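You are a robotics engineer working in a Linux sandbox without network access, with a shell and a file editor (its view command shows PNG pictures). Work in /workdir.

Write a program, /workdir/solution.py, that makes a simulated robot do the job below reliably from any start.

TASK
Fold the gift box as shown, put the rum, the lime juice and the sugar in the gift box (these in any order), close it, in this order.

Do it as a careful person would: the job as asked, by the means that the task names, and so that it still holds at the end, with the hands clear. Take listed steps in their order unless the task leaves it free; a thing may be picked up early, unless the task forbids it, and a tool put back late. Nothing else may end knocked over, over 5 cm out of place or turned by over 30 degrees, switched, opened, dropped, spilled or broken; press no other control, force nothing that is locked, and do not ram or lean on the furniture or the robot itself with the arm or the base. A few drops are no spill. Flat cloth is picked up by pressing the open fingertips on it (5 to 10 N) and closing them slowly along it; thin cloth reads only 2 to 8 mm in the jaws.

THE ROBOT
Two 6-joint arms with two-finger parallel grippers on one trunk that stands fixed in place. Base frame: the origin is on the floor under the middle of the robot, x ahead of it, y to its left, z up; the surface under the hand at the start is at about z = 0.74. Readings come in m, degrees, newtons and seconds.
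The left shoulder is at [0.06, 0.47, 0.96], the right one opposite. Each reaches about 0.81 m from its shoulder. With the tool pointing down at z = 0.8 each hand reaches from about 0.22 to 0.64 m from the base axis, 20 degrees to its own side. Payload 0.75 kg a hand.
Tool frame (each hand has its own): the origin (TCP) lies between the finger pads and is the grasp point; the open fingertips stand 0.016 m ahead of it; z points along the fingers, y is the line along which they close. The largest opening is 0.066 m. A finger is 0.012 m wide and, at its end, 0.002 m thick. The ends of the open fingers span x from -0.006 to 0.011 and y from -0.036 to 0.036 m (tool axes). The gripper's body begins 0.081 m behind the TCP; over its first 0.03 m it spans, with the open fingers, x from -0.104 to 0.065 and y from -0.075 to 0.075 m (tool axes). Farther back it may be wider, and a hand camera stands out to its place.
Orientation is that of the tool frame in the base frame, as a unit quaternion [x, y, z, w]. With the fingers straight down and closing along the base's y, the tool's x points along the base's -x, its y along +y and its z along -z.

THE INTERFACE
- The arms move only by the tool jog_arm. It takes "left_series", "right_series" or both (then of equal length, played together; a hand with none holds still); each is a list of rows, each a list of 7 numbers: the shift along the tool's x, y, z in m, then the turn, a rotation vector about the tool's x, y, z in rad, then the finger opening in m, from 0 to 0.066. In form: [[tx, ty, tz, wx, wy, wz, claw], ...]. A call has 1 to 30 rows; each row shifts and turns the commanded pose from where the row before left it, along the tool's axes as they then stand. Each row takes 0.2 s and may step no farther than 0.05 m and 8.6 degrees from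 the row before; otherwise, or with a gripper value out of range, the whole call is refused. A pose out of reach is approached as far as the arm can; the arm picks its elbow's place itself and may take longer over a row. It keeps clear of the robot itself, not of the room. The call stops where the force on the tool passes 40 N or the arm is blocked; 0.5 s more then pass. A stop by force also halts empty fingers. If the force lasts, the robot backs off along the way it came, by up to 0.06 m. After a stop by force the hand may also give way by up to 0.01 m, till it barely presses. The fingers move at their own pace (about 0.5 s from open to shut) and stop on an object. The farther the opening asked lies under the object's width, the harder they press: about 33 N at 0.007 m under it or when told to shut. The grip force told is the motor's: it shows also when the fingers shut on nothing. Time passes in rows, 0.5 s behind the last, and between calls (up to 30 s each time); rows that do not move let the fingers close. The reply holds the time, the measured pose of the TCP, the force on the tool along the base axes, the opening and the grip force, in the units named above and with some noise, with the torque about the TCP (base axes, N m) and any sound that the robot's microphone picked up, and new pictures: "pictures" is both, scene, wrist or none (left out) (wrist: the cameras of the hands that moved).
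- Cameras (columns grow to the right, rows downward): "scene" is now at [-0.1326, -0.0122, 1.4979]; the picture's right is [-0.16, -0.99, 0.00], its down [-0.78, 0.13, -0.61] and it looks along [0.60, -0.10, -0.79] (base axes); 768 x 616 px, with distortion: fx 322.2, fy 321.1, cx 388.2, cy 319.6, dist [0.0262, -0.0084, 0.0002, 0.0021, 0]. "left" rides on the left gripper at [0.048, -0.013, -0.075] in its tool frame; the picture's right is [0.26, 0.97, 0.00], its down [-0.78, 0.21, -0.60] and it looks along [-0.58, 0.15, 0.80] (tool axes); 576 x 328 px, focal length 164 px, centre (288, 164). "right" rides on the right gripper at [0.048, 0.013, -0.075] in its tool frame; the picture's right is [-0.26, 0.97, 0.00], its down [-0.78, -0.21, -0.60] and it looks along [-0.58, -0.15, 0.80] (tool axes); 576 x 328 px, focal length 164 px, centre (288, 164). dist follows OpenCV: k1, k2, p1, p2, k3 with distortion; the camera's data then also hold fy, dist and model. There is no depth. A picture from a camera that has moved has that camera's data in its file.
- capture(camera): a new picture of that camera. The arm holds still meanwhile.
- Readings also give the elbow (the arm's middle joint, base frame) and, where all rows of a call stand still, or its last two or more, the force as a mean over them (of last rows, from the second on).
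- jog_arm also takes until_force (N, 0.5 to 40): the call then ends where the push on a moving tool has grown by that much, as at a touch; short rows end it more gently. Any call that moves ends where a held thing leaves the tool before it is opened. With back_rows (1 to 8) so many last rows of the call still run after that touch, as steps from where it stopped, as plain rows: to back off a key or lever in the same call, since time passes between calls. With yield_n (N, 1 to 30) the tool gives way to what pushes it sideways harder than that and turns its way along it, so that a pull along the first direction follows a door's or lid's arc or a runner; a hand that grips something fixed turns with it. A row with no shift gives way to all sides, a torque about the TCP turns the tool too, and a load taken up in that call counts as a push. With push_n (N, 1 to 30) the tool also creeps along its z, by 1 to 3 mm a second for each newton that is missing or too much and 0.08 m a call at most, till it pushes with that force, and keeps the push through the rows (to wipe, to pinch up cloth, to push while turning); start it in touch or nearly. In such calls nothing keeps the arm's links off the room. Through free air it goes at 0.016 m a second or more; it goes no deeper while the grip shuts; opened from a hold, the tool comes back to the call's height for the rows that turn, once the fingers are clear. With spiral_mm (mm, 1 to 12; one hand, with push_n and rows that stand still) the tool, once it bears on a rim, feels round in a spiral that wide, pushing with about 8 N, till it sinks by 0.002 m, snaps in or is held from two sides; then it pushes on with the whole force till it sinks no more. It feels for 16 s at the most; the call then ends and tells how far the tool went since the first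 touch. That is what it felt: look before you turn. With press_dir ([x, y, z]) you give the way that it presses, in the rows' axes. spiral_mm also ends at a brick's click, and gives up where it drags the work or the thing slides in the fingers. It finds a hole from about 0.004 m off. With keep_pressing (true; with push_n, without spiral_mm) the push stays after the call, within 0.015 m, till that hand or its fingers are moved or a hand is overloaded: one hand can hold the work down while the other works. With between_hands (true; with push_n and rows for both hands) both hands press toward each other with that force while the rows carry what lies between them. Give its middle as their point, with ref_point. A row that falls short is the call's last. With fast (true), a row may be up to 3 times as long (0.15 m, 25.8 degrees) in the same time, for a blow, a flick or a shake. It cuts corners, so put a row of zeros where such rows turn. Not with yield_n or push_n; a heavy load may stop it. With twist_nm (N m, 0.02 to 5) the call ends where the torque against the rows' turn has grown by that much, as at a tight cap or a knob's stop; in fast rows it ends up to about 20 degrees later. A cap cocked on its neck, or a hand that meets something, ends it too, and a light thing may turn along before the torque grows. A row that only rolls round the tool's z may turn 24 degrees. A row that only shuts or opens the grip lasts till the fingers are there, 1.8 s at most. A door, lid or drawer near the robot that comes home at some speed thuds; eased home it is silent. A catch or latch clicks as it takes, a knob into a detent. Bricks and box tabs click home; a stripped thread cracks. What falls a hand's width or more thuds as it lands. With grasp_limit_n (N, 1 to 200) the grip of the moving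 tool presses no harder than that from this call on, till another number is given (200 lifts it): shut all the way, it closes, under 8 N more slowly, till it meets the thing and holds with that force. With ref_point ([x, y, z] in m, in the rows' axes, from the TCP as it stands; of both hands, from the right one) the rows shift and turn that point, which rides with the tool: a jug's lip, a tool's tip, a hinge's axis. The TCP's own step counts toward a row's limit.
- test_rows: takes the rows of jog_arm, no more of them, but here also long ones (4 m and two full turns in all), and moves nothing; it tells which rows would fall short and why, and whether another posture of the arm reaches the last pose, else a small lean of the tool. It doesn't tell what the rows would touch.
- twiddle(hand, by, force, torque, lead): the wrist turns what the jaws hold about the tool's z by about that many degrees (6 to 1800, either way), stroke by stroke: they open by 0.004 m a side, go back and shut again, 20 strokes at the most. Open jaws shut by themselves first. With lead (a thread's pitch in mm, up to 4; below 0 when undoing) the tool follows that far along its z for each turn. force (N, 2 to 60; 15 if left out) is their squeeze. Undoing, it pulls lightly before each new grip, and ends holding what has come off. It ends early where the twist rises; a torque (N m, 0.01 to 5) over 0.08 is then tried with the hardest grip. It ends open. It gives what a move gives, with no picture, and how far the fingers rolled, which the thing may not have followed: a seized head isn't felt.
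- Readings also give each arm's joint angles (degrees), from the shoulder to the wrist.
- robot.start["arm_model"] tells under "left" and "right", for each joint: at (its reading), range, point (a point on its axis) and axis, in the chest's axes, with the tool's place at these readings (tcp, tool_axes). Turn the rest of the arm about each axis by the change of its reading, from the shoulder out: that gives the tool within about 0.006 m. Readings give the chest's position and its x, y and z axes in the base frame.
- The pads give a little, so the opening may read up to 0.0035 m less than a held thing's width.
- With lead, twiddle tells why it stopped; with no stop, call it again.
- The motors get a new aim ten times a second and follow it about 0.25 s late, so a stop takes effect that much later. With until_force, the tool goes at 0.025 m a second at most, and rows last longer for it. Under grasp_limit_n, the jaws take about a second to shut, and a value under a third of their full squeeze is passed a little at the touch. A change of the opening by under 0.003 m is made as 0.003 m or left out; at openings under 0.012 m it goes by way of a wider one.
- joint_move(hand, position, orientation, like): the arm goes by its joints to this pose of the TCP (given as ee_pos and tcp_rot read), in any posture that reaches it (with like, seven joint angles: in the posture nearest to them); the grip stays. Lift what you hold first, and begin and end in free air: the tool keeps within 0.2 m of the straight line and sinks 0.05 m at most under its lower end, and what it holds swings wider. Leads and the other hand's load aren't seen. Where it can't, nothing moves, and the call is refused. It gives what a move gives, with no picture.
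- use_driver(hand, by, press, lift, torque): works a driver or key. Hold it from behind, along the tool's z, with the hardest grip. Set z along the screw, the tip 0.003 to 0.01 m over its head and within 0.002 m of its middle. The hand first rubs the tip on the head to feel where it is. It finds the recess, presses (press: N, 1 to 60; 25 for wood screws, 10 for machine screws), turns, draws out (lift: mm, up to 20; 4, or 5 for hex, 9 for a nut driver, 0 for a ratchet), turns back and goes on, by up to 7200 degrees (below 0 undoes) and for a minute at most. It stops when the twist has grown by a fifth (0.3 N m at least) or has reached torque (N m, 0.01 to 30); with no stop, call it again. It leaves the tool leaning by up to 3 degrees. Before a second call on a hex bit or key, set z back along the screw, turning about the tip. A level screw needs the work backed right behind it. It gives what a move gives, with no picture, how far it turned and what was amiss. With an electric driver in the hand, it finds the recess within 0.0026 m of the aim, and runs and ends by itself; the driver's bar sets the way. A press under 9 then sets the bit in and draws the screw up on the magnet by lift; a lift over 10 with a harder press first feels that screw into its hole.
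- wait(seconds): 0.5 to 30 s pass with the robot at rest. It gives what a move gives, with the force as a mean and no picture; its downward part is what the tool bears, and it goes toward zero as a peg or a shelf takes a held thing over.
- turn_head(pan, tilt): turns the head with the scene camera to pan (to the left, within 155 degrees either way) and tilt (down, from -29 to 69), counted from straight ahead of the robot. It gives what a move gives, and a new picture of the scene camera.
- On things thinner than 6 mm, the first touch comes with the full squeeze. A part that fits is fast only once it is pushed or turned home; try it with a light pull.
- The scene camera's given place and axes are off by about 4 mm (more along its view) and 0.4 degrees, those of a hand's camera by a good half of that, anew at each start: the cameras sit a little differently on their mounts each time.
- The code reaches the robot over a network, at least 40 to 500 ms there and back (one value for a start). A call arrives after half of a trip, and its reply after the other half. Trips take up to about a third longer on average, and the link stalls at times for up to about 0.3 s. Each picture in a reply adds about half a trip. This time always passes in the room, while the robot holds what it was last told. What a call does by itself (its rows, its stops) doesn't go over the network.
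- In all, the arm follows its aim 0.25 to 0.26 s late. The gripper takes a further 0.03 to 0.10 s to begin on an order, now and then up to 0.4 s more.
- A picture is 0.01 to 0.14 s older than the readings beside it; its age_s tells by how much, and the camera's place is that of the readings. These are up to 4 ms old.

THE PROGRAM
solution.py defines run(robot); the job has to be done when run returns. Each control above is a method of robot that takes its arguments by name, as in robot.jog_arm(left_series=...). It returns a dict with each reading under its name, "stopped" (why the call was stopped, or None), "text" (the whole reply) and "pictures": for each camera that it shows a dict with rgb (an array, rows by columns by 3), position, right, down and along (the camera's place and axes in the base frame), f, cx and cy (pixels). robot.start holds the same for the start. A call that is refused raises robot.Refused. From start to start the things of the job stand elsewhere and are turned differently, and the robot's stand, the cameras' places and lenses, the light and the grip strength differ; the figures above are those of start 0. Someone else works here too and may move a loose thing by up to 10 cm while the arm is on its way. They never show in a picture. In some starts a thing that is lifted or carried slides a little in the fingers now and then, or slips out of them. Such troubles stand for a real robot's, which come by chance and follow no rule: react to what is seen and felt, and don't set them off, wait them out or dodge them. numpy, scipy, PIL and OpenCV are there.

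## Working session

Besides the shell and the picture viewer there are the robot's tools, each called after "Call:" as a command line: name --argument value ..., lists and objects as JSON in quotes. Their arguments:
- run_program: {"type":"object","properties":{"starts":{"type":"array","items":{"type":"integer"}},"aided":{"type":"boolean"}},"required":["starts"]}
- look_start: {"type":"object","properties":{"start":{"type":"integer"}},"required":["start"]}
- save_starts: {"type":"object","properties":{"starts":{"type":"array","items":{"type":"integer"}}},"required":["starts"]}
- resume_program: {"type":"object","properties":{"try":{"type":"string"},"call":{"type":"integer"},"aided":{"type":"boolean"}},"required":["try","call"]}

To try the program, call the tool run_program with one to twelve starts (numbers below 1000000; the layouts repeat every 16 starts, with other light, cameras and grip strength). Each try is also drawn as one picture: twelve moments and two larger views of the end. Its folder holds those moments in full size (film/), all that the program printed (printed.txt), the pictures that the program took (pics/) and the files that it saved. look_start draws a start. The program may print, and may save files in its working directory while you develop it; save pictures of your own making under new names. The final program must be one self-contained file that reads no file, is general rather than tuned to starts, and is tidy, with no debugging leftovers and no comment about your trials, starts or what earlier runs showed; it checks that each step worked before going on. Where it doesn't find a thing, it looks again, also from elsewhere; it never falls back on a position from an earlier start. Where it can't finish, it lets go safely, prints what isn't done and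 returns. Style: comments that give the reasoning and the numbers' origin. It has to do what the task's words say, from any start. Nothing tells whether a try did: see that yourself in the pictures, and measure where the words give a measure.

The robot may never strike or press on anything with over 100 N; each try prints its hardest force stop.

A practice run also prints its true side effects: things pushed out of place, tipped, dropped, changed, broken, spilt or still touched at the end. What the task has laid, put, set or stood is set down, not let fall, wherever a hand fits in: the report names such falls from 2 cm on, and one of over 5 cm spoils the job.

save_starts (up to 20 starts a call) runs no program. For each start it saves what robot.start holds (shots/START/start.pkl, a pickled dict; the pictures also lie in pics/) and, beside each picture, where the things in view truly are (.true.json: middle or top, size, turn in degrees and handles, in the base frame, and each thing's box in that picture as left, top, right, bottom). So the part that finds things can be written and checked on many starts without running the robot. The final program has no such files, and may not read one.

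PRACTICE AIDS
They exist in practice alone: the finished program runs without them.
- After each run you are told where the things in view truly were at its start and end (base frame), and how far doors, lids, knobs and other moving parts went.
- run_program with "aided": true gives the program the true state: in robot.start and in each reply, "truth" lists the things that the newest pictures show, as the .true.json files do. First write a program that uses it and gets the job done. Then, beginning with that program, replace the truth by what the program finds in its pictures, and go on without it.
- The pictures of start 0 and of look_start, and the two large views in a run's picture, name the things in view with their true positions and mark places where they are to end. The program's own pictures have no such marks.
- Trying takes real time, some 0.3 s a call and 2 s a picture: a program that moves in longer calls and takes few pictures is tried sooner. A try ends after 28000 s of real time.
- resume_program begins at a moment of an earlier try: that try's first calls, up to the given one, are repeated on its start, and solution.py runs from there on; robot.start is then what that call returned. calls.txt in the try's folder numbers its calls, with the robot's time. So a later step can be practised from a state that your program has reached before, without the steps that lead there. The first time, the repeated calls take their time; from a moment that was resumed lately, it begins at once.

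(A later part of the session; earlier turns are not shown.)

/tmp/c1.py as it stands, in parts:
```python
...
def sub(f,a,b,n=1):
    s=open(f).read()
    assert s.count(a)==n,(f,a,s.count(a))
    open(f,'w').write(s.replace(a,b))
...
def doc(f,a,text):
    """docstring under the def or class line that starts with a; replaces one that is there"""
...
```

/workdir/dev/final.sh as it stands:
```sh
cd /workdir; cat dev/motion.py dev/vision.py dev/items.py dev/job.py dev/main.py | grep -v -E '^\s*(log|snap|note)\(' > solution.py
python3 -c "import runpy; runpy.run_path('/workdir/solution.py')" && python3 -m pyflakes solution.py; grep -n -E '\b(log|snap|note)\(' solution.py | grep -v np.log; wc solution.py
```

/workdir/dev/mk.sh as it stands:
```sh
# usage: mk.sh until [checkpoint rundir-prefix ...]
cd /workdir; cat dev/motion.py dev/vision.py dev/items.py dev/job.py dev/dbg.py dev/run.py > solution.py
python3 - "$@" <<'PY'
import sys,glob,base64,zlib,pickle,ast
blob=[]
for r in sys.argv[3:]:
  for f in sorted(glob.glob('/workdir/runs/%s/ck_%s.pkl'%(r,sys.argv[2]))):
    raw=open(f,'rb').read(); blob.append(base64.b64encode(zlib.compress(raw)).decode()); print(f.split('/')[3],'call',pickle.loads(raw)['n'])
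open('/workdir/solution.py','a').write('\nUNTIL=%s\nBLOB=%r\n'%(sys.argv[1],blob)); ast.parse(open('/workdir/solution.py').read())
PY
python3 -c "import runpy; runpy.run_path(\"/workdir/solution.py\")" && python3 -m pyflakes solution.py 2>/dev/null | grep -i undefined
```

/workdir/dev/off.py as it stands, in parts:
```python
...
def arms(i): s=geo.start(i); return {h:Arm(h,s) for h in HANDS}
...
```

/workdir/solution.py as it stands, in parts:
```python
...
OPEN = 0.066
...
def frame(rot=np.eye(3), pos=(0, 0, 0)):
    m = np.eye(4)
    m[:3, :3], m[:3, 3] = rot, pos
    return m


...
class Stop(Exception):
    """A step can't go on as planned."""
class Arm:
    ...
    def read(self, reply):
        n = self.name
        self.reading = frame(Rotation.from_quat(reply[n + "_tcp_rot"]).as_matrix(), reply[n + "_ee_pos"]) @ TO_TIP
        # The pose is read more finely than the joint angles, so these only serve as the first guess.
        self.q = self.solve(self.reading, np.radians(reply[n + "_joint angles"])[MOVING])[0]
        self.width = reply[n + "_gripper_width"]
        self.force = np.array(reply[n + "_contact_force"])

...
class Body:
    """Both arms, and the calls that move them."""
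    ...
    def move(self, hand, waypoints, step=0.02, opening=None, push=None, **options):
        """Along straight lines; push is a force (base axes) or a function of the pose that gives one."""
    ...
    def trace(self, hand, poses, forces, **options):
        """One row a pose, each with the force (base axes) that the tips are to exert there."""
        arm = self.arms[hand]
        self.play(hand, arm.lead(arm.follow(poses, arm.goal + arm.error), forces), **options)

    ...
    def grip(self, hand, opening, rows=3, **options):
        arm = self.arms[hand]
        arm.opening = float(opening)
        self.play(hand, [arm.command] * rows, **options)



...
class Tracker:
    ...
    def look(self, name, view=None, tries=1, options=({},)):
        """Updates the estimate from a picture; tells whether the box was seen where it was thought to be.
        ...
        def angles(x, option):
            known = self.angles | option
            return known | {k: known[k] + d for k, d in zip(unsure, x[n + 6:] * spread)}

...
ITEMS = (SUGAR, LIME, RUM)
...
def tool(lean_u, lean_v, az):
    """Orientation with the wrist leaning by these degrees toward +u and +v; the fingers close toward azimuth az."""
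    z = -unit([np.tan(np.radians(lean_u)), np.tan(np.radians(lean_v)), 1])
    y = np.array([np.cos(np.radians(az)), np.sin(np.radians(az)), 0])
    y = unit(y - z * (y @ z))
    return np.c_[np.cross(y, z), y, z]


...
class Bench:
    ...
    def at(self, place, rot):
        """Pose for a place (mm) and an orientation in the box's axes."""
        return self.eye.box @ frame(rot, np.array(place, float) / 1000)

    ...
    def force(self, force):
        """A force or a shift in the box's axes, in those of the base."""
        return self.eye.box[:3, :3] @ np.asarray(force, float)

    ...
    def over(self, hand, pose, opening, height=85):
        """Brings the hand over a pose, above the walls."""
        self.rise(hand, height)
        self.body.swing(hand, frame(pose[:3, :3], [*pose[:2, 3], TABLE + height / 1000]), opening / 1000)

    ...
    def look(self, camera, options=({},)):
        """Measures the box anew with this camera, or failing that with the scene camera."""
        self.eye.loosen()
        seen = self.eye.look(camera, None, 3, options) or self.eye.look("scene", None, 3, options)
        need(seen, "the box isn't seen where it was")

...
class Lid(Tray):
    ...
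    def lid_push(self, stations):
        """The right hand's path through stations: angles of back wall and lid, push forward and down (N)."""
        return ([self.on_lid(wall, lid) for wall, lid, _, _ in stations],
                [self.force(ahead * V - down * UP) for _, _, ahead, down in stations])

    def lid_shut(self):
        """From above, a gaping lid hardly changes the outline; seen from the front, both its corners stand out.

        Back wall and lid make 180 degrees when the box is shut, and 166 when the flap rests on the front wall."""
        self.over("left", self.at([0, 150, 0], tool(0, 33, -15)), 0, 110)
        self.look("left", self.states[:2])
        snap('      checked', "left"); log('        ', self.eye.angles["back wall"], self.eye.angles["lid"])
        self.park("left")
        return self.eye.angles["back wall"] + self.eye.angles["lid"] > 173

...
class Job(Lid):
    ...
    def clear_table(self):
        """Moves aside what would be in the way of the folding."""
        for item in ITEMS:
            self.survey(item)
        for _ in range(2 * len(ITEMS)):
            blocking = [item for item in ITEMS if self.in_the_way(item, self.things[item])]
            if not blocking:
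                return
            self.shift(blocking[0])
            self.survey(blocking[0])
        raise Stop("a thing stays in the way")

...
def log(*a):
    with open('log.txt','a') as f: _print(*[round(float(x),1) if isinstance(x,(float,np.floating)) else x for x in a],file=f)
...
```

View /workdir/runs/114_start112/pics/784_left.png

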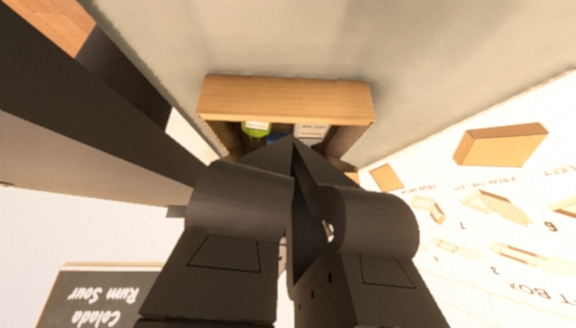

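```bash
cd /workdir; cat > /tmp/e2.py <<'EOF'
exec(open('/tmp/c1.py').read())
sub(J,'''        self.over("left", self.at([0, 150, 0], tool(0, 33, -15)), 0, 110)
        self.look("left", self.states[:2])
''','''        self.over("left", self.at([0, 130, 0], tool(0, 35, -15)), 0, 185)
        self.look("left", [{"back wall": 88, "lid": lid} for lid in (93, 78, 60)])
''')
EOF
python3 /tmp/e2.py; sh dev/mk.sh 22 22 '107_start112' '107_start115'; cat > /tmp/ajar.py <<'EOF'
TRIES=2
_tog=Body.together; CUT=[0]
def cut(self,**k):
    CUT[0]+=1; _tog(self,**k)
    if CUT[0]==3:
        job=JOB[0]
        job.body.grip('left',OPEN,3)
        job.body.move('left',[frame(pos=job.force([0,0.05,0.04]))@job.arms['left'].aim],0.006)
        for st in ((86,72,2.5,3),(87,82,3,6),(88,88,3,9)):
            job.body.trace('right',*job.lid_push([st]*4))
            job.eye.angles.update({'back wall':88,'lid':93})
            log('AJAR TEST', job.lid_shut())
        raise Stop('cut short on purpose')
Body.together=cut
EOF
cat /tmp/ajar.py >> solution.py
```

```text
107_start112 call 691
107_start115 call 713
```

Call:
resume_program --try "107_start112" --call 691 --aided true

```text
start 112: the program ran to its end; ended at 1593 s after 114 calls; force stops 0; side effects: none; picture: runs/115_start112/film.png
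truly, at the start (base frame, m): gift box middle [0.375, -0.069, 0.741], turned -167.0 degrees; rum middle [0.313, 0.324, 0.751], turned 140.0 degrees; gift box inside top [0.375, -0.071, 0.743], turned -167.0 degrees; lime juice middle [0.274, -0.44, 0.75], turned -178.0 degrees; sugar middle [0.512, -0.509, 0.751], turned -35.0 degrees; gift box right lid wing middle [0.324, -0.332, 0.741], turned to 0.0 degrees (shut 90.0, open 0.0); gift box lid middle [0.429, -0.305, 0.741], turned to 0.0 degrees (shut 90.0, open 0.0); gift box lid flap middle [0.454, -0.415, 0.741], turned to 0.0 degrees (shut 90.0, open 0.0); gift box right front ear middle [0.232, 0.023, 0.741], turned to -0.0 degrees (shut 90.0, open 0.0); gift box front wall middle [0.347, 0.051, 0.741], turned to -0.0 degrees (shut 90.0, open 0.0); gift box wall top middle [0.34, 0.08, 0.741], turned to -0.0 degrees (shut 90.0, open 0.0); gift box inner wall middle [0.334, 0.108, 0.741], turned to -0.0 degrees (shut 90.0, open 0.0); gift box right side middle [0.259, -0.096, 0.741], turned to 0.0 degrees (shut 90.0, open 0.0); gift box right back ear middle [0.287, -0.215, 0.741], turned to 0.0 degrees (shut 90.0, open 0.0); gift box left lid wing middle [0.535, -0.284, 0.741], turned to 0.0 degrees (shut 90.0, open 0.0); gift box back wall middle [0.402, -0.19, 0.741], turned to -0.0 degrees (shut 90.0, open 0.0)
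truly, at the end (base frame, m): gift box wall top middle [0.364, 0.163, 0.795], turned to 81.5 degrees (shut 90.0, open 0.0); gift box front wall middle [0.364, 0.167, 0.768], turned to 89.5 degrees (shut 90.0, open 0.0); gift box inner wall middle [0.364, 0.16, 0.769], turned to 97.6 degrees (shut 90.0, open 0.0); gift box lid middle [0.365, 0.064, 0.791], turned to 93.5 degrees (shut 90.0, open 0.0); gift box right side middle [0.274, 0.069, 0.768], turned to 90.8 degrees (shut 90.0, open 0.0); gift box right lid wing middle [0.28, 0.065, 0.77], turned to 94.4 degrees (shut 90.0, open 0.0); gift box left side middle [0.457, 0.071, 0.768], turned to 89.6 degrees (shut 90.0, open 0.0)
truly, parts that move: gift box right lid wing turns from 90 (shut) to 0 (open) degrees: 0 at the start, 0 to 94.6 on the way, 94.4 at the end; gift box lid turns from 90 (shut) to 0 (open) degrees: 0 at the start, 0 to 93.5 on the way, 93.5 at the end; gift box lid flap turns from 90 (shut) to 0 (open) degrees: 0 at the start, 0 to 123.7 on the way, 86.5 at the end; gift box right front ear turns from 90 (shut) to 0 (open) degrees: -0 at the start, -0 to -0 on the way, -0 at the end; gift box front wall turns from 90 (shut) to 0 (open) degrees: -0 at the start, -0 to 89.8 on the way, 89.5 at the end; gift box wall top turns from 90 (shut) to 0 (open) degrees: -0 at the start, -0 to 82.5 on the way, 81.5 at the end; gift box inner wall turns from 90 (shut) to 0 (open) degrees: -0 at the start, -0 to 98.7 on the way, 97.6 at the end; gift box right side turns from 90 (shut) to 0 (open) degrees: 0 at the start, 0 to 90.9 on the way, 90.8 at the end
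close the box: cut short on purpose
```

```bash
cd /workdir; d=$(ls -d runs/115_start112); grep -n -B3 "AJAR" $d/log.txt | sed -E 's/(rum|lime|sugar|box)\([^)]*\)//g' | cut -c1-200; tail -6 $d/log.txt | cut -c1-200; ls $d/pics | grep left.png | tr '\n' ' '
```

```text
16-      look #724 left 174 197 1.2 True err [-0.3 -1. ] 0.3 | fBE94 FL81 LID55 BW86     | est/true fBE 100/94 nBE 100/95
17-      checked #725 t1448 
18-         84.7 56.6
19:AJAR TEST False
20-      look #730 left 132 165 0.7 True err [-1.4 -1. ] -0.5 | LID61 BW91    | est/true 
21-      checked #731 t1462 
22-         88.3 63.6
23:AJAR TEST False
24-      look #736 left 256 290 1.2 True err [-1.4 -0.7] -0.3 | LID68    | est/true 
25-      checked #737 t1475 
26-         88.5 70.1
27:AJAR TEST False
      parked #797 t1568 
      look #799 scene 289 332 0.6 True  |  | est/true FL 79/86
      look #801 left 226 252 1.3 True  |  | est/true LID 83/94
      checked #802 t1586 
         93.5 83.0
   end #805 t1592 
756_left.png 764_left.png 776_left.png 779_left.png 786_left.png 787_left.png 792_left.png 793_left.png 798_left.png 799_left.png 814_left.png 821_left.png 833_left.png 836_left.png 839_left.png 842_left.png 845_left.png 848_left.png 863_left.png 864_left.png 
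```

View /workdir/runs/115_start112/pics/863_left.png

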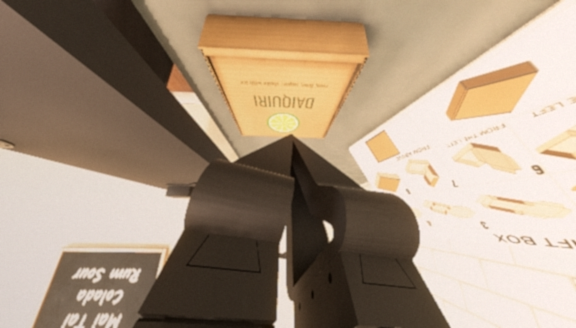

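```bash
cd /workdir; cat > /tmp/e3.py <<'EOF'
exec(open('/tmp/c1.py').read())
doc(J,'def lid_shut','''From above, a gaping lid hardly changes the outline; seen from high in front, both its corners stand out.

Back wall and lid make 166 degrees when the flap rests on the front wall, and 180 when the box is shut; the
last 4 of these don't show, as the lid's edges then lie within the outline of the sides.''')
sub(J,'self.eye.angles["lid"] > 173','self.eye.angles["lid"] > 171')
sub(J,'''        for _ in range(2 * len(ITEMS)):
            blocking''','''        for _ in range(2 * len(ITEMS) + 1):
            blocking''')
EOF
python3 /tmp/e3.py; sh dev/mk.sh 22; python3 dev/dry.py 9 2 2>&1 | tail -4; sh dev/final.sh; awk 'length>125' solution.py | wc -l; diff dev/final_v110.py solution.py
```

```text
put in the lime juice      hands 335 table 89 plate 48 -card -524 straight 78 J5 40 limit 27 lid 91 
put in the rum             hands 301 table 91 plate 59 -card -522 straight 68 J5 42 limit 22[set_down:906/load:1020] lid 88 
close the box              hands 79 table 41 plate 41 -card -451 straight 61 J5 33 limit 18[take_front:212/carry:218] lid -10[close:808] 
['s', 'l', 'r']
  1886  13139 101182 solution.py
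0
253a254
>                 # The stop has also slackened the other hand. With its friction, more than 12 N may read as an overload.
255c256
<                     self.press(other.name, pinning, 2)
---
>                     self.press(other.name, pinning * min(1, 12 / np.linalg.norm(pinning)), 2)
1554a1556,1565
>     def lid_shut(self):
>         """From above, a gaping lid hardly changes the outline; seen from high in front, both its corners stand out.
> 
>         Back wall and lid make 166 degrees when the flap rests on the front wall, and 180 when the box is shut; the
>         last 4 of these don't show, as the lid's edges then lie within the outline of the sides."""
>         self.over("left", self.at([0, 130, 0], tool(0, 35, -15)), 0, 185)
>         self.look("left", [{"back wall": 88, "lid": lid} for lid in (93, 78, 60)])
>         self.park("left")
>         return self.eye.angles["back wall"] + self.eye.angles["lid"] > 171
> 
1562,1565d1572
<         # Back wall and lid make 180 degrees when the box is shut, and 166 when the flap rests on the front wall.
<         shut = lambda: sum(now()) > 173
<         if shut():
<             return
1569a1577,1578
>         elif self.lid_shut():
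>             return
1617c1626
<         need(shut(), "the lid doesn't stay shut")
---
>         need(sum(now()) > 130 and self.lid_shut(), "the lid doesn't stay shut")
1736c1745
<         # Farther apart than the longest thing is long, no two can touch.
---
>         # Farther apart than the longest thing is long, no two can touch; 12 mm allow for the miss in setting down.
1738c1747
<         goals = [g for g in goals if free(g) and not self.in_the_way(item, g)]
---
>         goals = [g for g in goals if free(g) and not self.in_the_way(item, frame(pos=-OWN[hand] * 0.012 * V) @ g)]
1758c1767
<         for _ in range(2 * len(ITEMS)):
---
>         for _ in range(2 * len(ITEMS) + 1):
python3.13: No module named pyflakes
```

```bash
cd /workdir; cat > /tmp/e4.py <<'EOF'
exec(open('/tmp/c1.py').read())
doc(J,'def lid_shut','''From above, a gaping lid hardly changes the outline; seen from high in front, both its corners stand out.

Back wall and lid make 166 degrees when the flap rests on the front wall, and 180 when the box is shut. A gape
under 4 degrees lies within the outline of the sides, so the limit is midway between 166 and 176.''')
EOF
python3 /tmp/e4.py; sh dev/final.sh 2>/dev/null; awk 'length>125' solution.py | wc -l; cp solution.py dev/final_v116.py; mkdir -p dev/v116; cp dev/{motion,vision,items,job,main}.py dev/v116/; md5sum solution.py; tail -12 solution.py
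```

```text
  1886  13141 101194 solution.py
0
2fcbfb000f68b54cba46405ccd40cb49  solution.py
                self.retreat()
        return False


def run(robot):
    job = Job(robot)
    steps = job.steps()
    for i, (name, action) in enumerate(steps):
        if not job.do(name, action):
            print("Not done:", ", ".join(name for name, _ in steps[i:]))
            return
    print("The box is folded, filled and closed.")
```

Call:
run_program --starts '[304,305,306,307,308,309,310,311]'

```text
start 304: the program ran to its end; ended at 1363 s after 624 calls; force stops 0; side effects: none; picture: runs/116_start304/film.png
truly, at the start (base frame, m): gift box middle [0.375, -0.069, 0.741], turned -167.0 degrees; rum middle [0.313, 0.324, 0.751], turned 140.0 degrees; gift box inside top [0.375, -0.071, 0.743], turned -167.0 degrees; lime juice middle [0.274, -0.44, 0.75], turned -178.0 degrees; sugar middle [0.512, -0.509, 0.751], turned -35.0 degrees; gift box front wall middle [0.347, 0.051, 0.741], turned to -0.0 degrees (shut 90.0, open 0.0); gift box wall top middle [0.34, 0.08, 0.741], turned to -0.0 degrees (shut 90.0, open 0.0); gift box inner wall middle [0.334, 0.108, 0.741], turned to -0.0 degrees (shut 90.0, open 0.0); gift box left front ear middle [0.462, 0.076, 0.741], turned to -0.0 degrees (shut 90.0, open 0.0); gift box right front ear middle [0.232, 0.023, 0.741], turned to -0.0 degrees (shut 90.0, open 0.0); gift box left side middle [0.49, -0.043, 0.741], turned to 0.0 degrees (shut 90.0, open 0.0); gift box right side middle [0.259, -0.096, 0.741], turned to 0.0 degrees (shut 90.0, open 0.0); gift box lid flap middle [0.454, -0.415, 0.741], turned to 0.0 degrees (shut 90.0, open 0.0); gift box lid middle [0.429, -0.305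, 0.741], turned to 0.0 degrees (shut 90.0, open 0.0); gift box right lid wing middle [0.324, -0.332, 0.741], turned to 0.0 degrees (shut 90.0, open 0.0); gift box back wall middle [0.402, -0.19, 0.741], turned to -0.0 degrees (shut 90.0, open 0.0)
truly, at the end (base frame, m): gift box wall top middle [0.359, 0.165, 0.795], turned to 81.2 degrees (shut 90.0, open 0.0); gift box front wall middle [0.359, 0.168, 0.768], turned to 89.5 degrees (shut 90.0, open 0.0); gift box inner wall middle [0.359, 0.161, 0.769], turned to 98.0 degrees (shut 90.0, open 0.0); gift box lid flap middle [0.359, 0.157, 0.772], turned to 88.1 degrees (shut 90.0, open 0.0); gift box lid middle [0.361, 0.065, 0.794], turned to 91.8 degrees (shut 90.0, open 0.0); gift box right lid wing middle [0.275, 0.066, 0.773], turned to 93.9 degrees (shut 90.0, open 0.0); gift box right side middle [0.269, 0.069, 0.768], turned to 89.7 degrees (shut 90.0, open 0.0); gift box left side middle [0.452, 0.073, 0.768], turned to 89.7 degrees (shut 90.0, open 0.0)
truly, parts that move: gift box front wall turns from 90 (shut) to 0 (open) degrees: -0 at the start, -0.1 to 90.5 on the way, 89.5 at the end; gift box wall top turns from 90 (shut) to 0 (open) degrees: -0 at the start, -0 to 97.4 on the way, 81.2 at the end; gift box inner wall turns from 90 (shut) to 0 (open) degrees: -0 at the start, -0 to 109.9 on the way, 98 at the end; gift box left front ear turns from 90 (shut) to 0 (open) degrees: -0 at the start, -77.6 to 161.5 on the way, 89.8 at the end; gift box right front ear turns from 90 (shut) to 0 (open) degrees: -0 at the start, -78.3 to 162.4 on the way, 89.6 at the end; gift box left side turns from 90 (shut) to 0 (open) degrees: 0 at the start, -0.1 to 160.9 on the way, 89.7 at the end; gift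 box right side turns from 90 (shut) to 0 (open) degrees: 0 at the start, 0 to 161.1 on the way, 89.7 at the end; gift box lid flap turns from 90 (shut) to 0 (open) degrees: 0 at the start, -14.9 to 150.5 on the way, 88.1 at the end
The box is folded, filled and closed.

start 305: the program ran to its end; ended at 1460 s after 675 calls; force stops 0; side effects: none; picture: runs/116_start305/film.png
truly, at the start (base frame, m): gift box middle [0.311, 0.087, 0.741], turned -170.0 degrees; rum middle [0.401, 0.343, 0.751], turned 69.0 degrees; gift box inside top [0.311, 0.085, 0.743], turned -170.0 degrees; lime juice middle [0.532, -0.341, 0.75], turned 23.0 degrees; sugar middle [0.294, -0.395, 0.751], turned 91.0 degrees; gift box lid middle [0.355, -0.15, 0.741], turned to 0.0 degrees (shut 90.0, open 0.0); gift box left lid wing middle [0.462, -0.134, 0.741], turned to 0.0 degrees (shut 90.0, open 0.0); gift box lid flap middle [0.375, -0.262, 0.741], turned to 0.0 degrees (shut 90.0, open 0.0); gift box right lid wing middle [0.249, -0.173, 0.741], turned to 0.0 degrees (shut 90.0, open 0.0); gift box back wall middle [0.333, -0.034, 0.741], turned to -0.0 degrees (shut 90.0, open 0.0); gift box left side middle [0.427, 0.109, 0.741], turned to 0.0 degrees (shut 90.0, open 0.0); gift box left back ear middle [0.449, -0.012, 0.741], turned to 0.0 degrees (shut 90.0, open 0.0); gift box front wall middle [0.289, 0.208, 0.741], turned to -0.0 degrees (shut 90.0, open 0.0); gift box left front ear middle [0.405, 0.229, 0.741], turned to -0.0 degrees (shut 90.0, open 0.0); gift box wall top middle [0.283, 0.238, 0.741], turned to -0.0 degrees (shut 90.0, open 0.0); gift box right back ear middle [0.217, -0.055, 0.741], turned to 0.0 degrees (shut 90.0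, open 0.0)
truly, at the end (base frame, m): gift box wall top middle [0.36, 0.166, 0.795], turned to 82.2 degrees (shut 90.0, open 0.0); gift box front wall middle [0.36, 0.169, 0.768], turned to 89.5 degrees (shut 90.0, open 0.0); gift box inner wall middle [0.36, 0.162, 0.769], turned to 96.9 degrees (shut 90.0, open 0.0); gift box lid flap middle [0.36, 0.158, 0.768], turned to 86.9 degrees (shut 90.0, open 0.0); gift box lid middle [0.361, 0.066, 0.793], turned to 93.0 degrees (shut 90.0, open 0.0); gift box right side middle [0.27, 0.072, 0.768], turned to 91.4 degrees (shut 90.0, open 0.0); gift box left side middle [0.453, 0.073, 0.768], turned to 89.7 degrees (shut 90.0, open 0.0)
truly, parts that move: gift box lid turns from 90 (shut) to 0 (open) degrees: 0 at the start, -1.7 to 93 on the way, 93 at the end; gift box left lid wing turns from 90 (shut) to 0 (open) degrees: 0 at the start, 0 to 162.8 on the way, 93.3 at the end; gift box lid flap turns from 90 (shut) to 0 (open) degrees: 0 at the start, -13.7 to 144.2 on the way, 86.9 at the end; gift box right lid wing turns from 90 (shut) to 0 (open) degrees: 0 at the start, 0 to 164.6 on the way, 95.2 at the end; gift box back wall turns from 90 (shut) to 0 (open) degrees: -0 at the start, -3.1 to 90.8 on the way, 88.2 at the end; gift box left side turns from 90 (shut) to 0 (open) degrees: 0 at the start, 0 to 160.9 on the way, 89.7 at the end; gift box left back ear turns from 90 (shut) to 0 (open) degrees: 0 at the start, -77.4 to 172 on the way, 93 at the end; gift box front wall turns from 90 (shut) to 0 (open) degrees: -0 at the start, -0.1 to 90.5 on the way, 89.5 at the end
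The box is folded, filled and closed.

start 306: the program ran to its end; ended at 1585 s after 675 calls; force stops 0; side effects: none; picture: runs/116_start306/film.png
truly, at the start (base frame, m): gift box middle [0.467, 0.045, 0.741], turned -170.0 degrees; rum middle [0.461, 0.421, 0.751], turned 130.0 degrees; gift box inside top [0.467, 0.044, 0.743], turned -170.0 degrees; lime juice middle [0.501, -0.428, 0.75], turned -160.0 degrees; sugar middle [0.352, -0.358, 0.751], turned 93.0 degrees; gift box right side middle [0.351, 0.025, 0.741], turned to 0.0 degrees (shut 90.0, open 0.0); gift box right front ear middle [0.33, 0.146, 0.741], turned to -0.0 degrees (shut 90.0, open 0.0); gift box front wall middle [0.446, 0.167, 0.741], turned to -0.0 degrees (shut 90.0, open 0.0); gift box wall top middle [0.44, 0.196, 0.741], turned to -0.0 degrees (shut 90.0, open 0.0); gift box inner wall middle [0.435, 0.225, 0.741], turned to -0.0 degrees (shut 90.0, open 0.0); gift box right back ear middle [0.372, -0.096, 0.741], turned to 0.0 degrees (shut 90.0, open 0.0); gift box right lid wing middle [0.403, -0.214, 0.741], turned to 0.0 degrees (shut 90.0, open 0.0); gift box back wall middle [0.488, -0.076, 0.741], turned to -0.0 degrees (shut 90.0, open 0.0); gift box left side middle [0.583, 0.066, 0.741], turned to 0.0 degrees (shut 90.0, open 0.0); gift box left front ear middle [0.562, 0.186, 0.741], turned to -0.0 degrees (shut 90.0, open 0.0); gift box lid middle [0.509, -0.192, 0.741], turned to 0.0 degrees (shut 90.0, open 0.0)
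truly, at the end (base frame, m): gift box wall top middle [0.377, 0.166, 0.795], turned to 81.8 degrees (shut 90.0, open 0.0); gift box front wall middle [0.377, 0.169, 0.768], turned to 89.5 degrees (shut 90.0, open 0.0); gift box inner wall middle [0.377, 0.162, 0.769], turned to 97.3 degrees (shut 90.0, open 0.0); gift box lid flap middle [0.377, 0.158, 0.772], turned to 88.2 degrees (shut 90.0, open 0.0); gift box lid middle [0.377, 0.066, 0.794], turned to 91.7 degrees (shut 90.0, open 0.0); gift box right side middle [0.286, 0.072, 0.768], turned to 90.8 degrees (shut 90.0, open 0.0); gift box left side middle [0.469, 0.072, 0.768], turned to 89.8 degrees (shut 90.0, open 0.0)
truly, parts that move: gift box right side turns from 90 (shut) to 0 (open) degrees: 0 at the start, 0 to 161.5 on the way, 90.8 at the end; gift box right front ear turns from 90 (shut) to 0 (open) degrees: -0 at the start, -78.9 to 163.3 on the way, 89.6 at the end; gift box front wall turns from 90 (shut) to 0 (open) degrees: -0 at the start, -0.1 to 90.5 on the way, 89.5 at the end; gift box wall top turns from 90 (shut) to 0 (open) degrees: -0 at the start, -0 to 97.3 on the way, 81.8 at the end; gift box inner wall turns from 90 (shut) to 0 (open) degrees: -0 at the start, -0.1 to 110.5 on the way, 97.3 at the end; gift box right back ear turns from 90 (shut) to 0 (open) degrees: 0 at the start, -78.8 to 172 on the way, 98.1 at the end; gift box right lid wing turns from 90 (shut) to 0 (open) degrees: 0 at the start, -0.1 to 162.6 on the way, 94.5 at the end; gift box back wall turns from 90 (shut) to 0 (open) degrees: -0 at the start, -3.1 to 91.2 on the way, 88.5 at the end
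The box is folded, filled and closed.

start 307: the program ran to its end; ended at 1462 s after 688 calls; force stops 0; side effects: none; picture: runs/116_start307/film.png
truly, at the start (base frame, m): gift box middle [0.406, 0.18, 0.741], turned -170.0 degrees; rum middle [0.437, 0.473, 0.751], turned 61.0 degrees; gift box inside top [0.406, 0.178, 0.743], turned -170.0 degrees; lime juice middle [0.546, -0.368, 0.75], turned 36.0 degrees; sugar middle [0.319, -0.218, 0.751], turned -130.0 degrees; gift box right lid wing middle [0.343, -0.08, 0.741], turned to 0.0 degrees (shut 90.0, open 0.0); gift box left front ear middle [0.501, 0.321, 0.741], turned to -0.0 degrees (shut 90.0, open 0.0); gift box wall top middle [0.379, 0.331, 0.741], turned to -0.0 degrees (shut 90.0, open 0.0); gift box front wall middle [0.384, 0.301, 0.741], turned to -0.0 degrees (shut 90.0, open 0.0); gift box inner wall middle [0.374, 0.36, 0.741], turned to -0.0 degrees (shut 90.0, open 0.0); gift box lid middle [0.448, -0.058, 0.741], turned to 0.0 degrees (shut 90.0, open 0.0); gift box lid flap middle [0.468, -0.169, 0.741], turned to 0.0 degrees (shut 90.0, open 0.0); gift box right back ear middle [0.311, 0.039, 0.741], turned to 0.0 degrees (shut 90.0, open 0.0); gift box left side middle [0.522, 0.201, 0.741], turned to 0.0 degrees (shut 90.0, open 0.0); gift box back wall middle [0.428, 0.059, 0.741], turned to -0.0 degrees (shut 90.0, open 0.0); gift box right front ear middle [0.268, 0.28, 0.741], turned to -0.0 degrees (shut 90.0, open 0.0)
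truly, at the end (base frame, m): gift box wall top middle [0.358, 0.166, 0.795], turned to 82.8 degrees (shut 90.0, open 0.0); gift box front wall middle [0.358, 0.169, 0.768], turned to 89.5 degrees (shut 90.0, open 0.0); gift box inner wall middle [0.358, 0.162, 0.769], turned to 96.3 degrees (shut 90.0, open 0.0); gift box lid flap middle [0.358, 0.158, 0.769], turned to 87.4 degrees (shut 90.0, open 0.0); gift box lid middle [0.36, 0.066, 0.793], turned to 92.6 degrees (shut 90.0, open 0.0); gift box right side middle [0.269, 0.07, 0.768], turned to 90.5 degrees (shut 90.0, open 0.0); gift box left side middle [0.452, 0.074, 0.768], turned to 89.8 degrees (shut 90.0, open 0.0)
truly, parts that move: gift box right lid wing turns from 90 (shut) to 0 (open) degrees: 0 at the start, -0.4 to 162.6 on the way, 94 at the end; gift box left front ear turns from 90 (shut) to 0 (open) degrees: -0 at the start, -76.8 to 164.9 on the way, 89.7 at the end; gift box wall top turns from 90 (shut) to 0 (open) degrees: -0 at the start, -0 to 97.4 on the way, 82.8 at the end; gift box front wall turns from 90 (shut) to 0 (open) degrees: -0 at the start, -0.1 to 90.5 on the way, 89.5 at the end; gift box inner wall turns from 90 (shut) to 0 (open) degrees: -0 at the start, -0 to 111.1 on the way, 96.3 at the end; gift box lid turns from 90 (shut) to 0 (open) degrees: 0 at the start, -2 to 92.6 on the way, 92.6 at the end; gift box lid flap turns from 90 (shut) to 0 (open) degrees: 0 at the start, -10.1 to 144.8 on the way, 87.4 at the end; gift box right back ear turns from 90 (shut) to 0 (open) degrees: 0 at the start, -76.3 to 172 on the way, 97.7 at the end
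The box is folded, filled and closed.

start 308: the program ran to its end; ended at 1569 s after 671 calls; force stops 0; side effects: none; picture: runs/116_start308/film.png
truly, at the start (base frame, m): gift box middle [0.354, 0.116, 0.741], turned -160.0 degrees; rum middle [0.667, 0.346, 0.751], turned 132.0 degrees; gift box inside top [0.354, 0.115, 0.743], turned -160.0 degrees; lime juice middle [0.549, -0.358, 0.75], turned 116.0 degrees; sugar middle [0.424, -0.319, 0.751], turned -66.0 degrees; gift box front wall middle [0.312, 0.232, 0.741], turned to -0.0 degrees (shut 90.0, open 0.0); gift box left side middle [0.465, 0.157, 0.741], turned to 0.0 degrees (shut 90.0, open 0.0); gift box left front ear middle [0.423, 0.272, 0.741], turned to -0.0 degrees (shut 90.0, open 0.0); gift box wall top middle [0.301, 0.26, 0.741], turned to -0.0 degrees (shut 90.0, open 0.0); gift box inner wall middle [0.291, 0.288, 0.741], turned to 0.0 degrees (shut 90.0, open 0.0); gift box right side middle [0.242, 0.076, 0.741], turned to 0.0 degrees (shut 90.0, open 0.0); gift box right front ear middle [0.201, 0.191, 0.741], turned to -0.0 degrees (shut 90.0, open 0.0); gift box back wall middle [0.396, 0.0, 0.741], turned to -0.0 degrees (shut 90.0, open 0.0); gift box right lid wing middle [0.336, -0.151, 0.741], turned to 0.0 degrees (shut 90.0, open 0.0); gift box left back ear middle [0.506, 0.041, 0.741], turned to 0.0 degrees (shut 90.0, open 0.0); gift box right back ear middle [0.284, -0.039, 0.741], turned to 0.0 degrees (shut 90.0, open 0.0)
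truly, at the end (base frame, m): gift box wall top middle [0.362, 0.167, 0.795], turned to 81.3 degrees (shut 90.0, open 0.0); gift box front wall middle [0.362, 0.171, 0.768], turned to 89.5 degrees (shut 90.0, open 0.0); gift box inner wall middle [0.362, 0.164, 0.769], turned to 97.9 degrees (shut 90.0, open 0.0); gift box lid middle [0.364, 0.068, 0.792], turned to 93.0 degrees (shut 90.0, open 0.0); gift box right side middle [0.273, 0.072, 0.768], turned to 91.3 degrees (shut 90.0, open 0.0); gift box right lid wing middle [0.279, 0.069, 0.771], turned to 94.5 degrees (shut 90.0, open 0.0); gift box left side middle [0.455, 0.076, 0.768], turned to 89.8 degrees (shut 90.0, open 0.0)
truly, parts that move: gift box front wall turns from 90 (shut) to 0 (open) degrees: -0 at the start, -0.1 to 90.5 on the way, 89.5 at the end; gift box left side turns from 90 (shut) to 0 (open) degrees: 0 at the start, -0.1 to 160.7 on the way, 89.8 at the end; gift box left front ear turns from 90 (shut) to 0 (open) degrees: -0 at the start, -76.7 to 162.2 on the way, 89.6 at the end; gift box wall top turns from 90 (shut) to 0 (open) degrees: -0 at the start, -0 to 97.1 on the way, 81.3 at the end; gift box inner wall turns from 90 (shut) to 0 (open) degrees: 0 at the start, -0.1 to 110.2 on the way, 97.9 at the end; gift box right side turns from 90 (shut) to 0 (open) degrees: 0 at the start, 0 to 160.8 on the way, 91.3 at the end; gift box right front ear turns from 90 (shut) to 0 (open) degrees: -0 at the start, -77.4 to 165.4 on the way, 89.6 at the end; gift box back wall turns from 90 (shut) to 0 (open) degrees: -0 at the start, -3.1 to 90.9 on the way, 88.5 at the end
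The box is folded, filled and closed.

start 309: the program ran to its end; ended at 1427 s after 651 calls; force stops 1, the hardest at 40 N; side effects: none; picture: runs/116_start309/film.png
truly, at the start (base frame, m): gift box middle [0.308, 0.027, 0.741], turned 162.0 degrees; rum middle [0.582, 0.317, 0.751], turned -109.0 degrees; gift box inside top [0.308, 0.026, 0.743], turned 162.0 degrees; lime juice middle [0.564, -0.332, 0.75], turned -9.0 degrees; sugar middle [0.34, -0.358, 0.751], turned -97.0 degrees; gift box front wall middle [0.347, 0.144, 0.741], turned to -0.0 degrees (shut 90.0, open 0.0); gift box wall top middle [0.357, 0.172, 0.741], turned to -0.0 degrees (shut 90.0, open 0.0); gift box left front ear middle [0.459, 0.106, 0.741], turned to -0.0 degrees (shut 90.0, open 0.0); gift box left side middle [0.42, -0.01, 0.741], turned to 0.0 degrees (shut 90.0, open 0.0); gift box inner wall middle [0.366, 0.2, 0.741], turned to -0.0 degrees (shut 90.0, open 0.0); gift box right front ear middle [0.235, 0.181, 0.741], turned to -0.0 degrees (shut 90.0, open 0.0); gift box right side middle [0.196, 0.064, 0.741], turned to 0.0 degrees (shut 90.0, open 0.0); gift box back wall middle [0.269, -0.09, 0.741], turned to -0.0 degrees (shut 90.0, open 0.0); gift box left back ear middle [0.382, -0.126, 0.741], turned to 0.0 degrees (shut 90.0, open 0.0); gift box left lid wing middle [0.333, -0.239, 0.741], turned to 0.0 degrees (shut 90.0, open 0.0); gift box lid middle [0.232, -0.202, 0.741], turned to 0.0 degrees (shut 90.0, open 0.0)
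truly, at the end (base frame, m): gift box wall top middle [0.363, 0.16, 0.795], turned to 81.7 degrees (shut 90.0, open 0.0); gift box front wall middle [0.363, 0.163, 0.768], turned to 89.5 degrees (shut 90.0, open 0.0); gift box inner wall middle [0.363, 0.156, 0.769], turned to 97.5 degrees (shut 90.0, open 0.0); gift box lid flap middle [0.363, 0.152, 0.768], turned to 87.0 degrees (shut 90.0, open 0.0); gift box lid middle [0.363, 0.06, 0.792], turned to 92.9 degrees (shut 90.0, open 0.0); gift box right side middle [0.272, 0.066, 0.768], turned to 90.0 degrees (shut 90.0, open 0.0); gift box right lid wing middle [0.278, 0.062, 0.772], turned to 95.0 degrees (shut 90.0, open 0.0); gift box left side middle [0.455, 0.066, 0.768], turned to 89.6 degrees (shut 90.0, open 0.0)
truly, parts that move: gift box front wall turns from 90 (shut) to 0 (open) degrees: -0 at the start, -0.1 to 90.5 on the way, 89.5 at the end; gift box wall top turns from 90 (shut) to 0 (open) degrees: -0 at the start, -0 to 97.3 on the way, 81.7 at the end; gift box left front ear turns from 90 (shut) to 0 (open) degrees: -0 at the start, -72.9 to 162.8 on the way, 89.6 at the end; gift box left side turns from 90 (shut) to 0 (open) degrees: 0 at the start, -0.1 to 159.5 on the way, 89.6 at the end; gift box inner wall turns from 90 (shut) to 0 (open) degrees: -0 at the start, -0 to 105.7 on the way, 97.5 at the end; gift box right front ear turns from 90 (shut) to 0 (open) degrees: -0 at the start, -78.6 to 162.9 on the way, 89.6 at the end; gift box right side turns from 90 (shut) to 0 (open) degrees: 0 at the start, 0 to 161.2 on the way, 90 at the end; gift box back wall turns from 90 (shut) to 0 (open) degrees: -0 at the start, -3.2 to 90.8 on the way, 88.3 at the end
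fold the far side: stopped in row 1 (left hand): the force on the tool passed its limit at 40 N (the readings are from after the stop); the commanded pose is now the measured one
The box is folded, filled and closed.

start 310: the program ran to its end; ended at 1678 s after 694 calls; force stops 0; side effects: none; picture: runs/116_start310/film.png
truly, at the start (base frame, m): gift box middle [0.31, -0.081, 0.741], turned 162.0 degrees; rum middle [0.446, 0.311, 0.751], turned 176.0 degrees; gift box inside top [0.31, -0.082, 0.743], turned 162.0 degrees; lime juice middle [0.476, -0.393, 0.75], turned -163.0 degrees; sugar middle [0.368, -0.46, 0.751], turned -113.0 degrees; gift box left lid wing middle [0.339, -0.347, 0.741], turned to 0.0 degrees (shut 90.0, open 0.0); gift box lid middle [0.237, -0.31, 0.741], turned to 0.0 degrees (shut 90.0, open 0.0); gift box left back ear middle [0.385, -0.233, 0.741], turned to 0.0 degrees (shut 90.0, open 0.0); gift box lid flap middle [0.202, -0.418, 0.741], turned to 0.0 degrees (shut 90.0, open 0.0); gift box back wall middle [0.273, -0.198, 0.741], turned to -0.0 degrees (shut 90.0, open 0.0); gift box front wall middle [0.348, 0.037, 0.741], turned to -0.0 degrees (shut 90.0, open 0.0); gift box right front ear middle [0.235, 0.072, 0.741], turned to -0.0 degrees (shut 90.0, open 0.0); gift box wall top middle [0.357, 0.065, 0.741], turned to -0.0 degrees (shut 90.0, open 0.0); gift box inner wall middle [0.366, 0.093, 0.741], turned to -0.0 degrees (shut 90.0, open 0.0); gift box right side middle [0.198, -0.045, 0.741], turned to 0.0 degrees (shut 90.0, open 0.0); gift box left side middle [0.423, -0.117, 0.741], turned to 0.0 degrees (shut 90.0, open 0.0)
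truly, at the end (base frame, m): gift box wall top middle [0.369, 0.166, 0.795], turned to 82.0 degrees (shut 90.0, open 0.0); gift box front wall middle [0.369, 0.169, 0.768], turned to 89.5 degrees (shut 90.0, open 0.0); gift box inner wall middle [0.37, 0.162, 0.769], turned to 97.2 degrees (shut 90.0, open 0.0); gift box lid middle [0.372, 0.066, 0.792], turned to 93.0 degrees (shut 90.0, open 0.0); gift box right side middle [0.28, 0.07, 0.768], turned to 89.8 degrees (shut 90.0, open 0.0); gift box right lid wing middle [0.286, 0.067, 0.771], turned to 95.0 degrees (shut 90.0, open 0.0); gift box left side middle [0.463, 0.074, 0.768], turned to 89.8 degrees (shut 90.0, open 0.0); gift box back wall middle [0.374, -0.025, 0.768], turned to 88.6 degrees (shut 90.0, open 0.0)
truly, parts that move: gift box left lid wing turns from 90 (shut) to 0 (open) degrees: 0 at the start, -0.2 to 161.7 on the way, 93.5 at the end; gift box lid turns from 90 (shut) to 0 (open) degrees: 0 at the start, -1.6 to 93 on the way, 93 at the end; gift box left back ear turns from 90 (shut) to 0 (open) degrees: 0 at the start, -77.8 to 170.6 on the way, 96.6 at the end; gift box lid flap turns from 90 (shut) to 0 (open) degrees: 0 at the start, -9 to 147.5 on the way, 87 at the end; gift box back wall turns from 90 (shut) to 0 (open) degrees: -0 at the start, -7.2 to 90.8 on the way, 88.6 at the end; gift box front wall turns from 90 (shut) to 0 (open) degrees: -0 at the start, -0.1 to 90.6 on the way, 89.5 at the end; gift box right front ear turns from 90 (shut) to 0 (open) degrees: -0 at the start, -78.8 to 162.2 on the way, 89.6 at the end; gift box wall top turns from 90 (shut) to 0 (open) degrees: -0 at the start, -0 to 97.5 on the way, 82 at the end
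The box is folded, filled and closed.

start 311: the program ran to its end; ended at 1585 s after 642 calls; force stops 0; side effects: none; picture: runs/116_start311/film.png
truly, at the start (base frame, m): gift box middle [0.445, 0.128, 0.741], turned 160.0 degrees; rum middle [0.425, 0.418, 0.751], turned 18.0 degrees; gift box inside top [0.445, 0.126, 0.743], turned 160.0 degrees; lime juice middle [0.71, -0.382, 0.75], turned 52.0 degrees; sugar middle [0.423, -0.338, 0.751], turned 54.0 degrees; gift box lid flap middle [0.324, -0.206, 0.741], turned to 0.0 degrees (shut 90.0, open 0.0); gift box lid middle [0.363, -0.099, 0.741], turned to 0.0 degrees (shut 90.0, open 0.0); gift box left lid wing middle [0.463, -0.139, 0.741], turned to 0.0 degrees (shut 90.0, open 0.0); gift box right side middle [0.334, 0.168, 0.741], turned to 0.0 degrees (shut 90.0, open 0.0); gift box right back ear middle [0.292, 0.053, 0.741], turned to 0.0 degrees (shut 90.0, open 0.0); gift box right lid wing middle [0.26, -0.066, 0.741], turned to 0.0 degrees (shut 90.0, open 0.0); gift box right front ear middle [0.376, 0.283, 0.741], turned to -0.0 degrees (shut 90.0, open 0.0); gift box back wall middle [0.403, 0.012, 0.741], turned to -0.0 degrees (shut 90.0, open 0.0); gift box left back ear middle [0.514, -0.027, 0.741], turned to 0.0 degrees (shut 90.0, open 0.0); gift box front wall middle [0.487, 0.244, 0.741], turned to -0.0 degrees (shut 90.0, open 0.0); gift box wall top middle [0.497, 0.272, 0.741], turned to -0.0 degrees (shut 90.0, open 0.0)
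truly, at the end (base frame, m): gift box middle [0.367, -0.021, 0.741], turned -91.0 degrees; rum middle [0.413, 0.483, 0.751], turned 17.0 degrees; gift box inside top [0.369, -0.021, 0.743], turned -91.0 degrees; lime juice middle [0.779, -0.317, 0.75], turned 55.0 degrees; sugar middle [0.418, -0.028, 0.754], turned -89.0 degrees; gift box right lid wing middle [0.483, -0.108, 0.877], turned to 94.4 degrees (shut 90.0, open 0.0); gift box right side middle [0.366, -0.112, 0.768], turned to 91.4 degrees (shut 90.0, open 0.0); gift box left lid wing middle [0.485, 0.062, 0.877], turned to 95.3 degrees (shut 90.0, open 0.0); gift box left side middle [0.368, 0.07, 0.768], turned to 91.1 degrees (shut 90.0, open 0.0); gift box right back ear middle [0.455, -0.084, 0.767], turned to 99.9 degrees (shut 90.0, open 0.0); gift box lid flap middle [0.488, -0.023, 0.968], turned to 81.5 degrees (shut 90.0, open 0.0); gift box wall top middle [0.274, -0.02, 0.795], turned to 81.3 degrees (shut 90.0, open 0.0); gift box lid middle [0.505, -0.023, 0.872], turned to 39.6 degrees (shut 90.0, open 0.0)
truly, parts that move: gift box lid flap turns from 90 (shut) to 0 (open) degrees: 0 at the start, -13 to 145.9 on the way, 81.5 at the end; gift box lid turns from 90 (shut) to 0 (open) degrees: 0 at the start, -2.4 to 71.2 on the way, 39.6 at the end; gift box left lid wing turns from 90 (shut) to 0 (open) degrees: 0 at the start, -0.6 to 164.1 on the way, 95.3 at the end; gift box right side turns from 90 (shut) to 0 (open) degrees: 0 at the start, 0 to 160.9 on the way, 91.4 at the end; gift box right back ear turns from 90 (shut) to 0 (open) degrees: 0 at the start, -77.6 to 172 on the way, 99.9 at the end; gift box right lid wing turns from 90 (shut) to 0 (open) degrees: 0 at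 the start, 0 to 162.3 on the way, 94.4 at the end; gift box right front ear turns from 90 (shut) to 0 (open) degrees: -0 at the start, -77.7 to 162.4 on the way, 89.6 at the end; gift box back wall turns from 90 (shut) to 0 (open) degrees: -0 at the start, -3.2 to 90.8 on the way, 47.4 at the end
put in the lime juice: the right hand can't reach [ 0.744 -0.358  0.793]
put in the lime juice: the lime juice is out of reach
put in the lime juice: the lime juice is out of reach
put in the lime juice: the lime juice is out of reach
put in the lime juice: the lime juice is out of reach
put in the lime juice: the lime juice is out of reach
Not done: put in the lime juice, put in the rum, close the box
```

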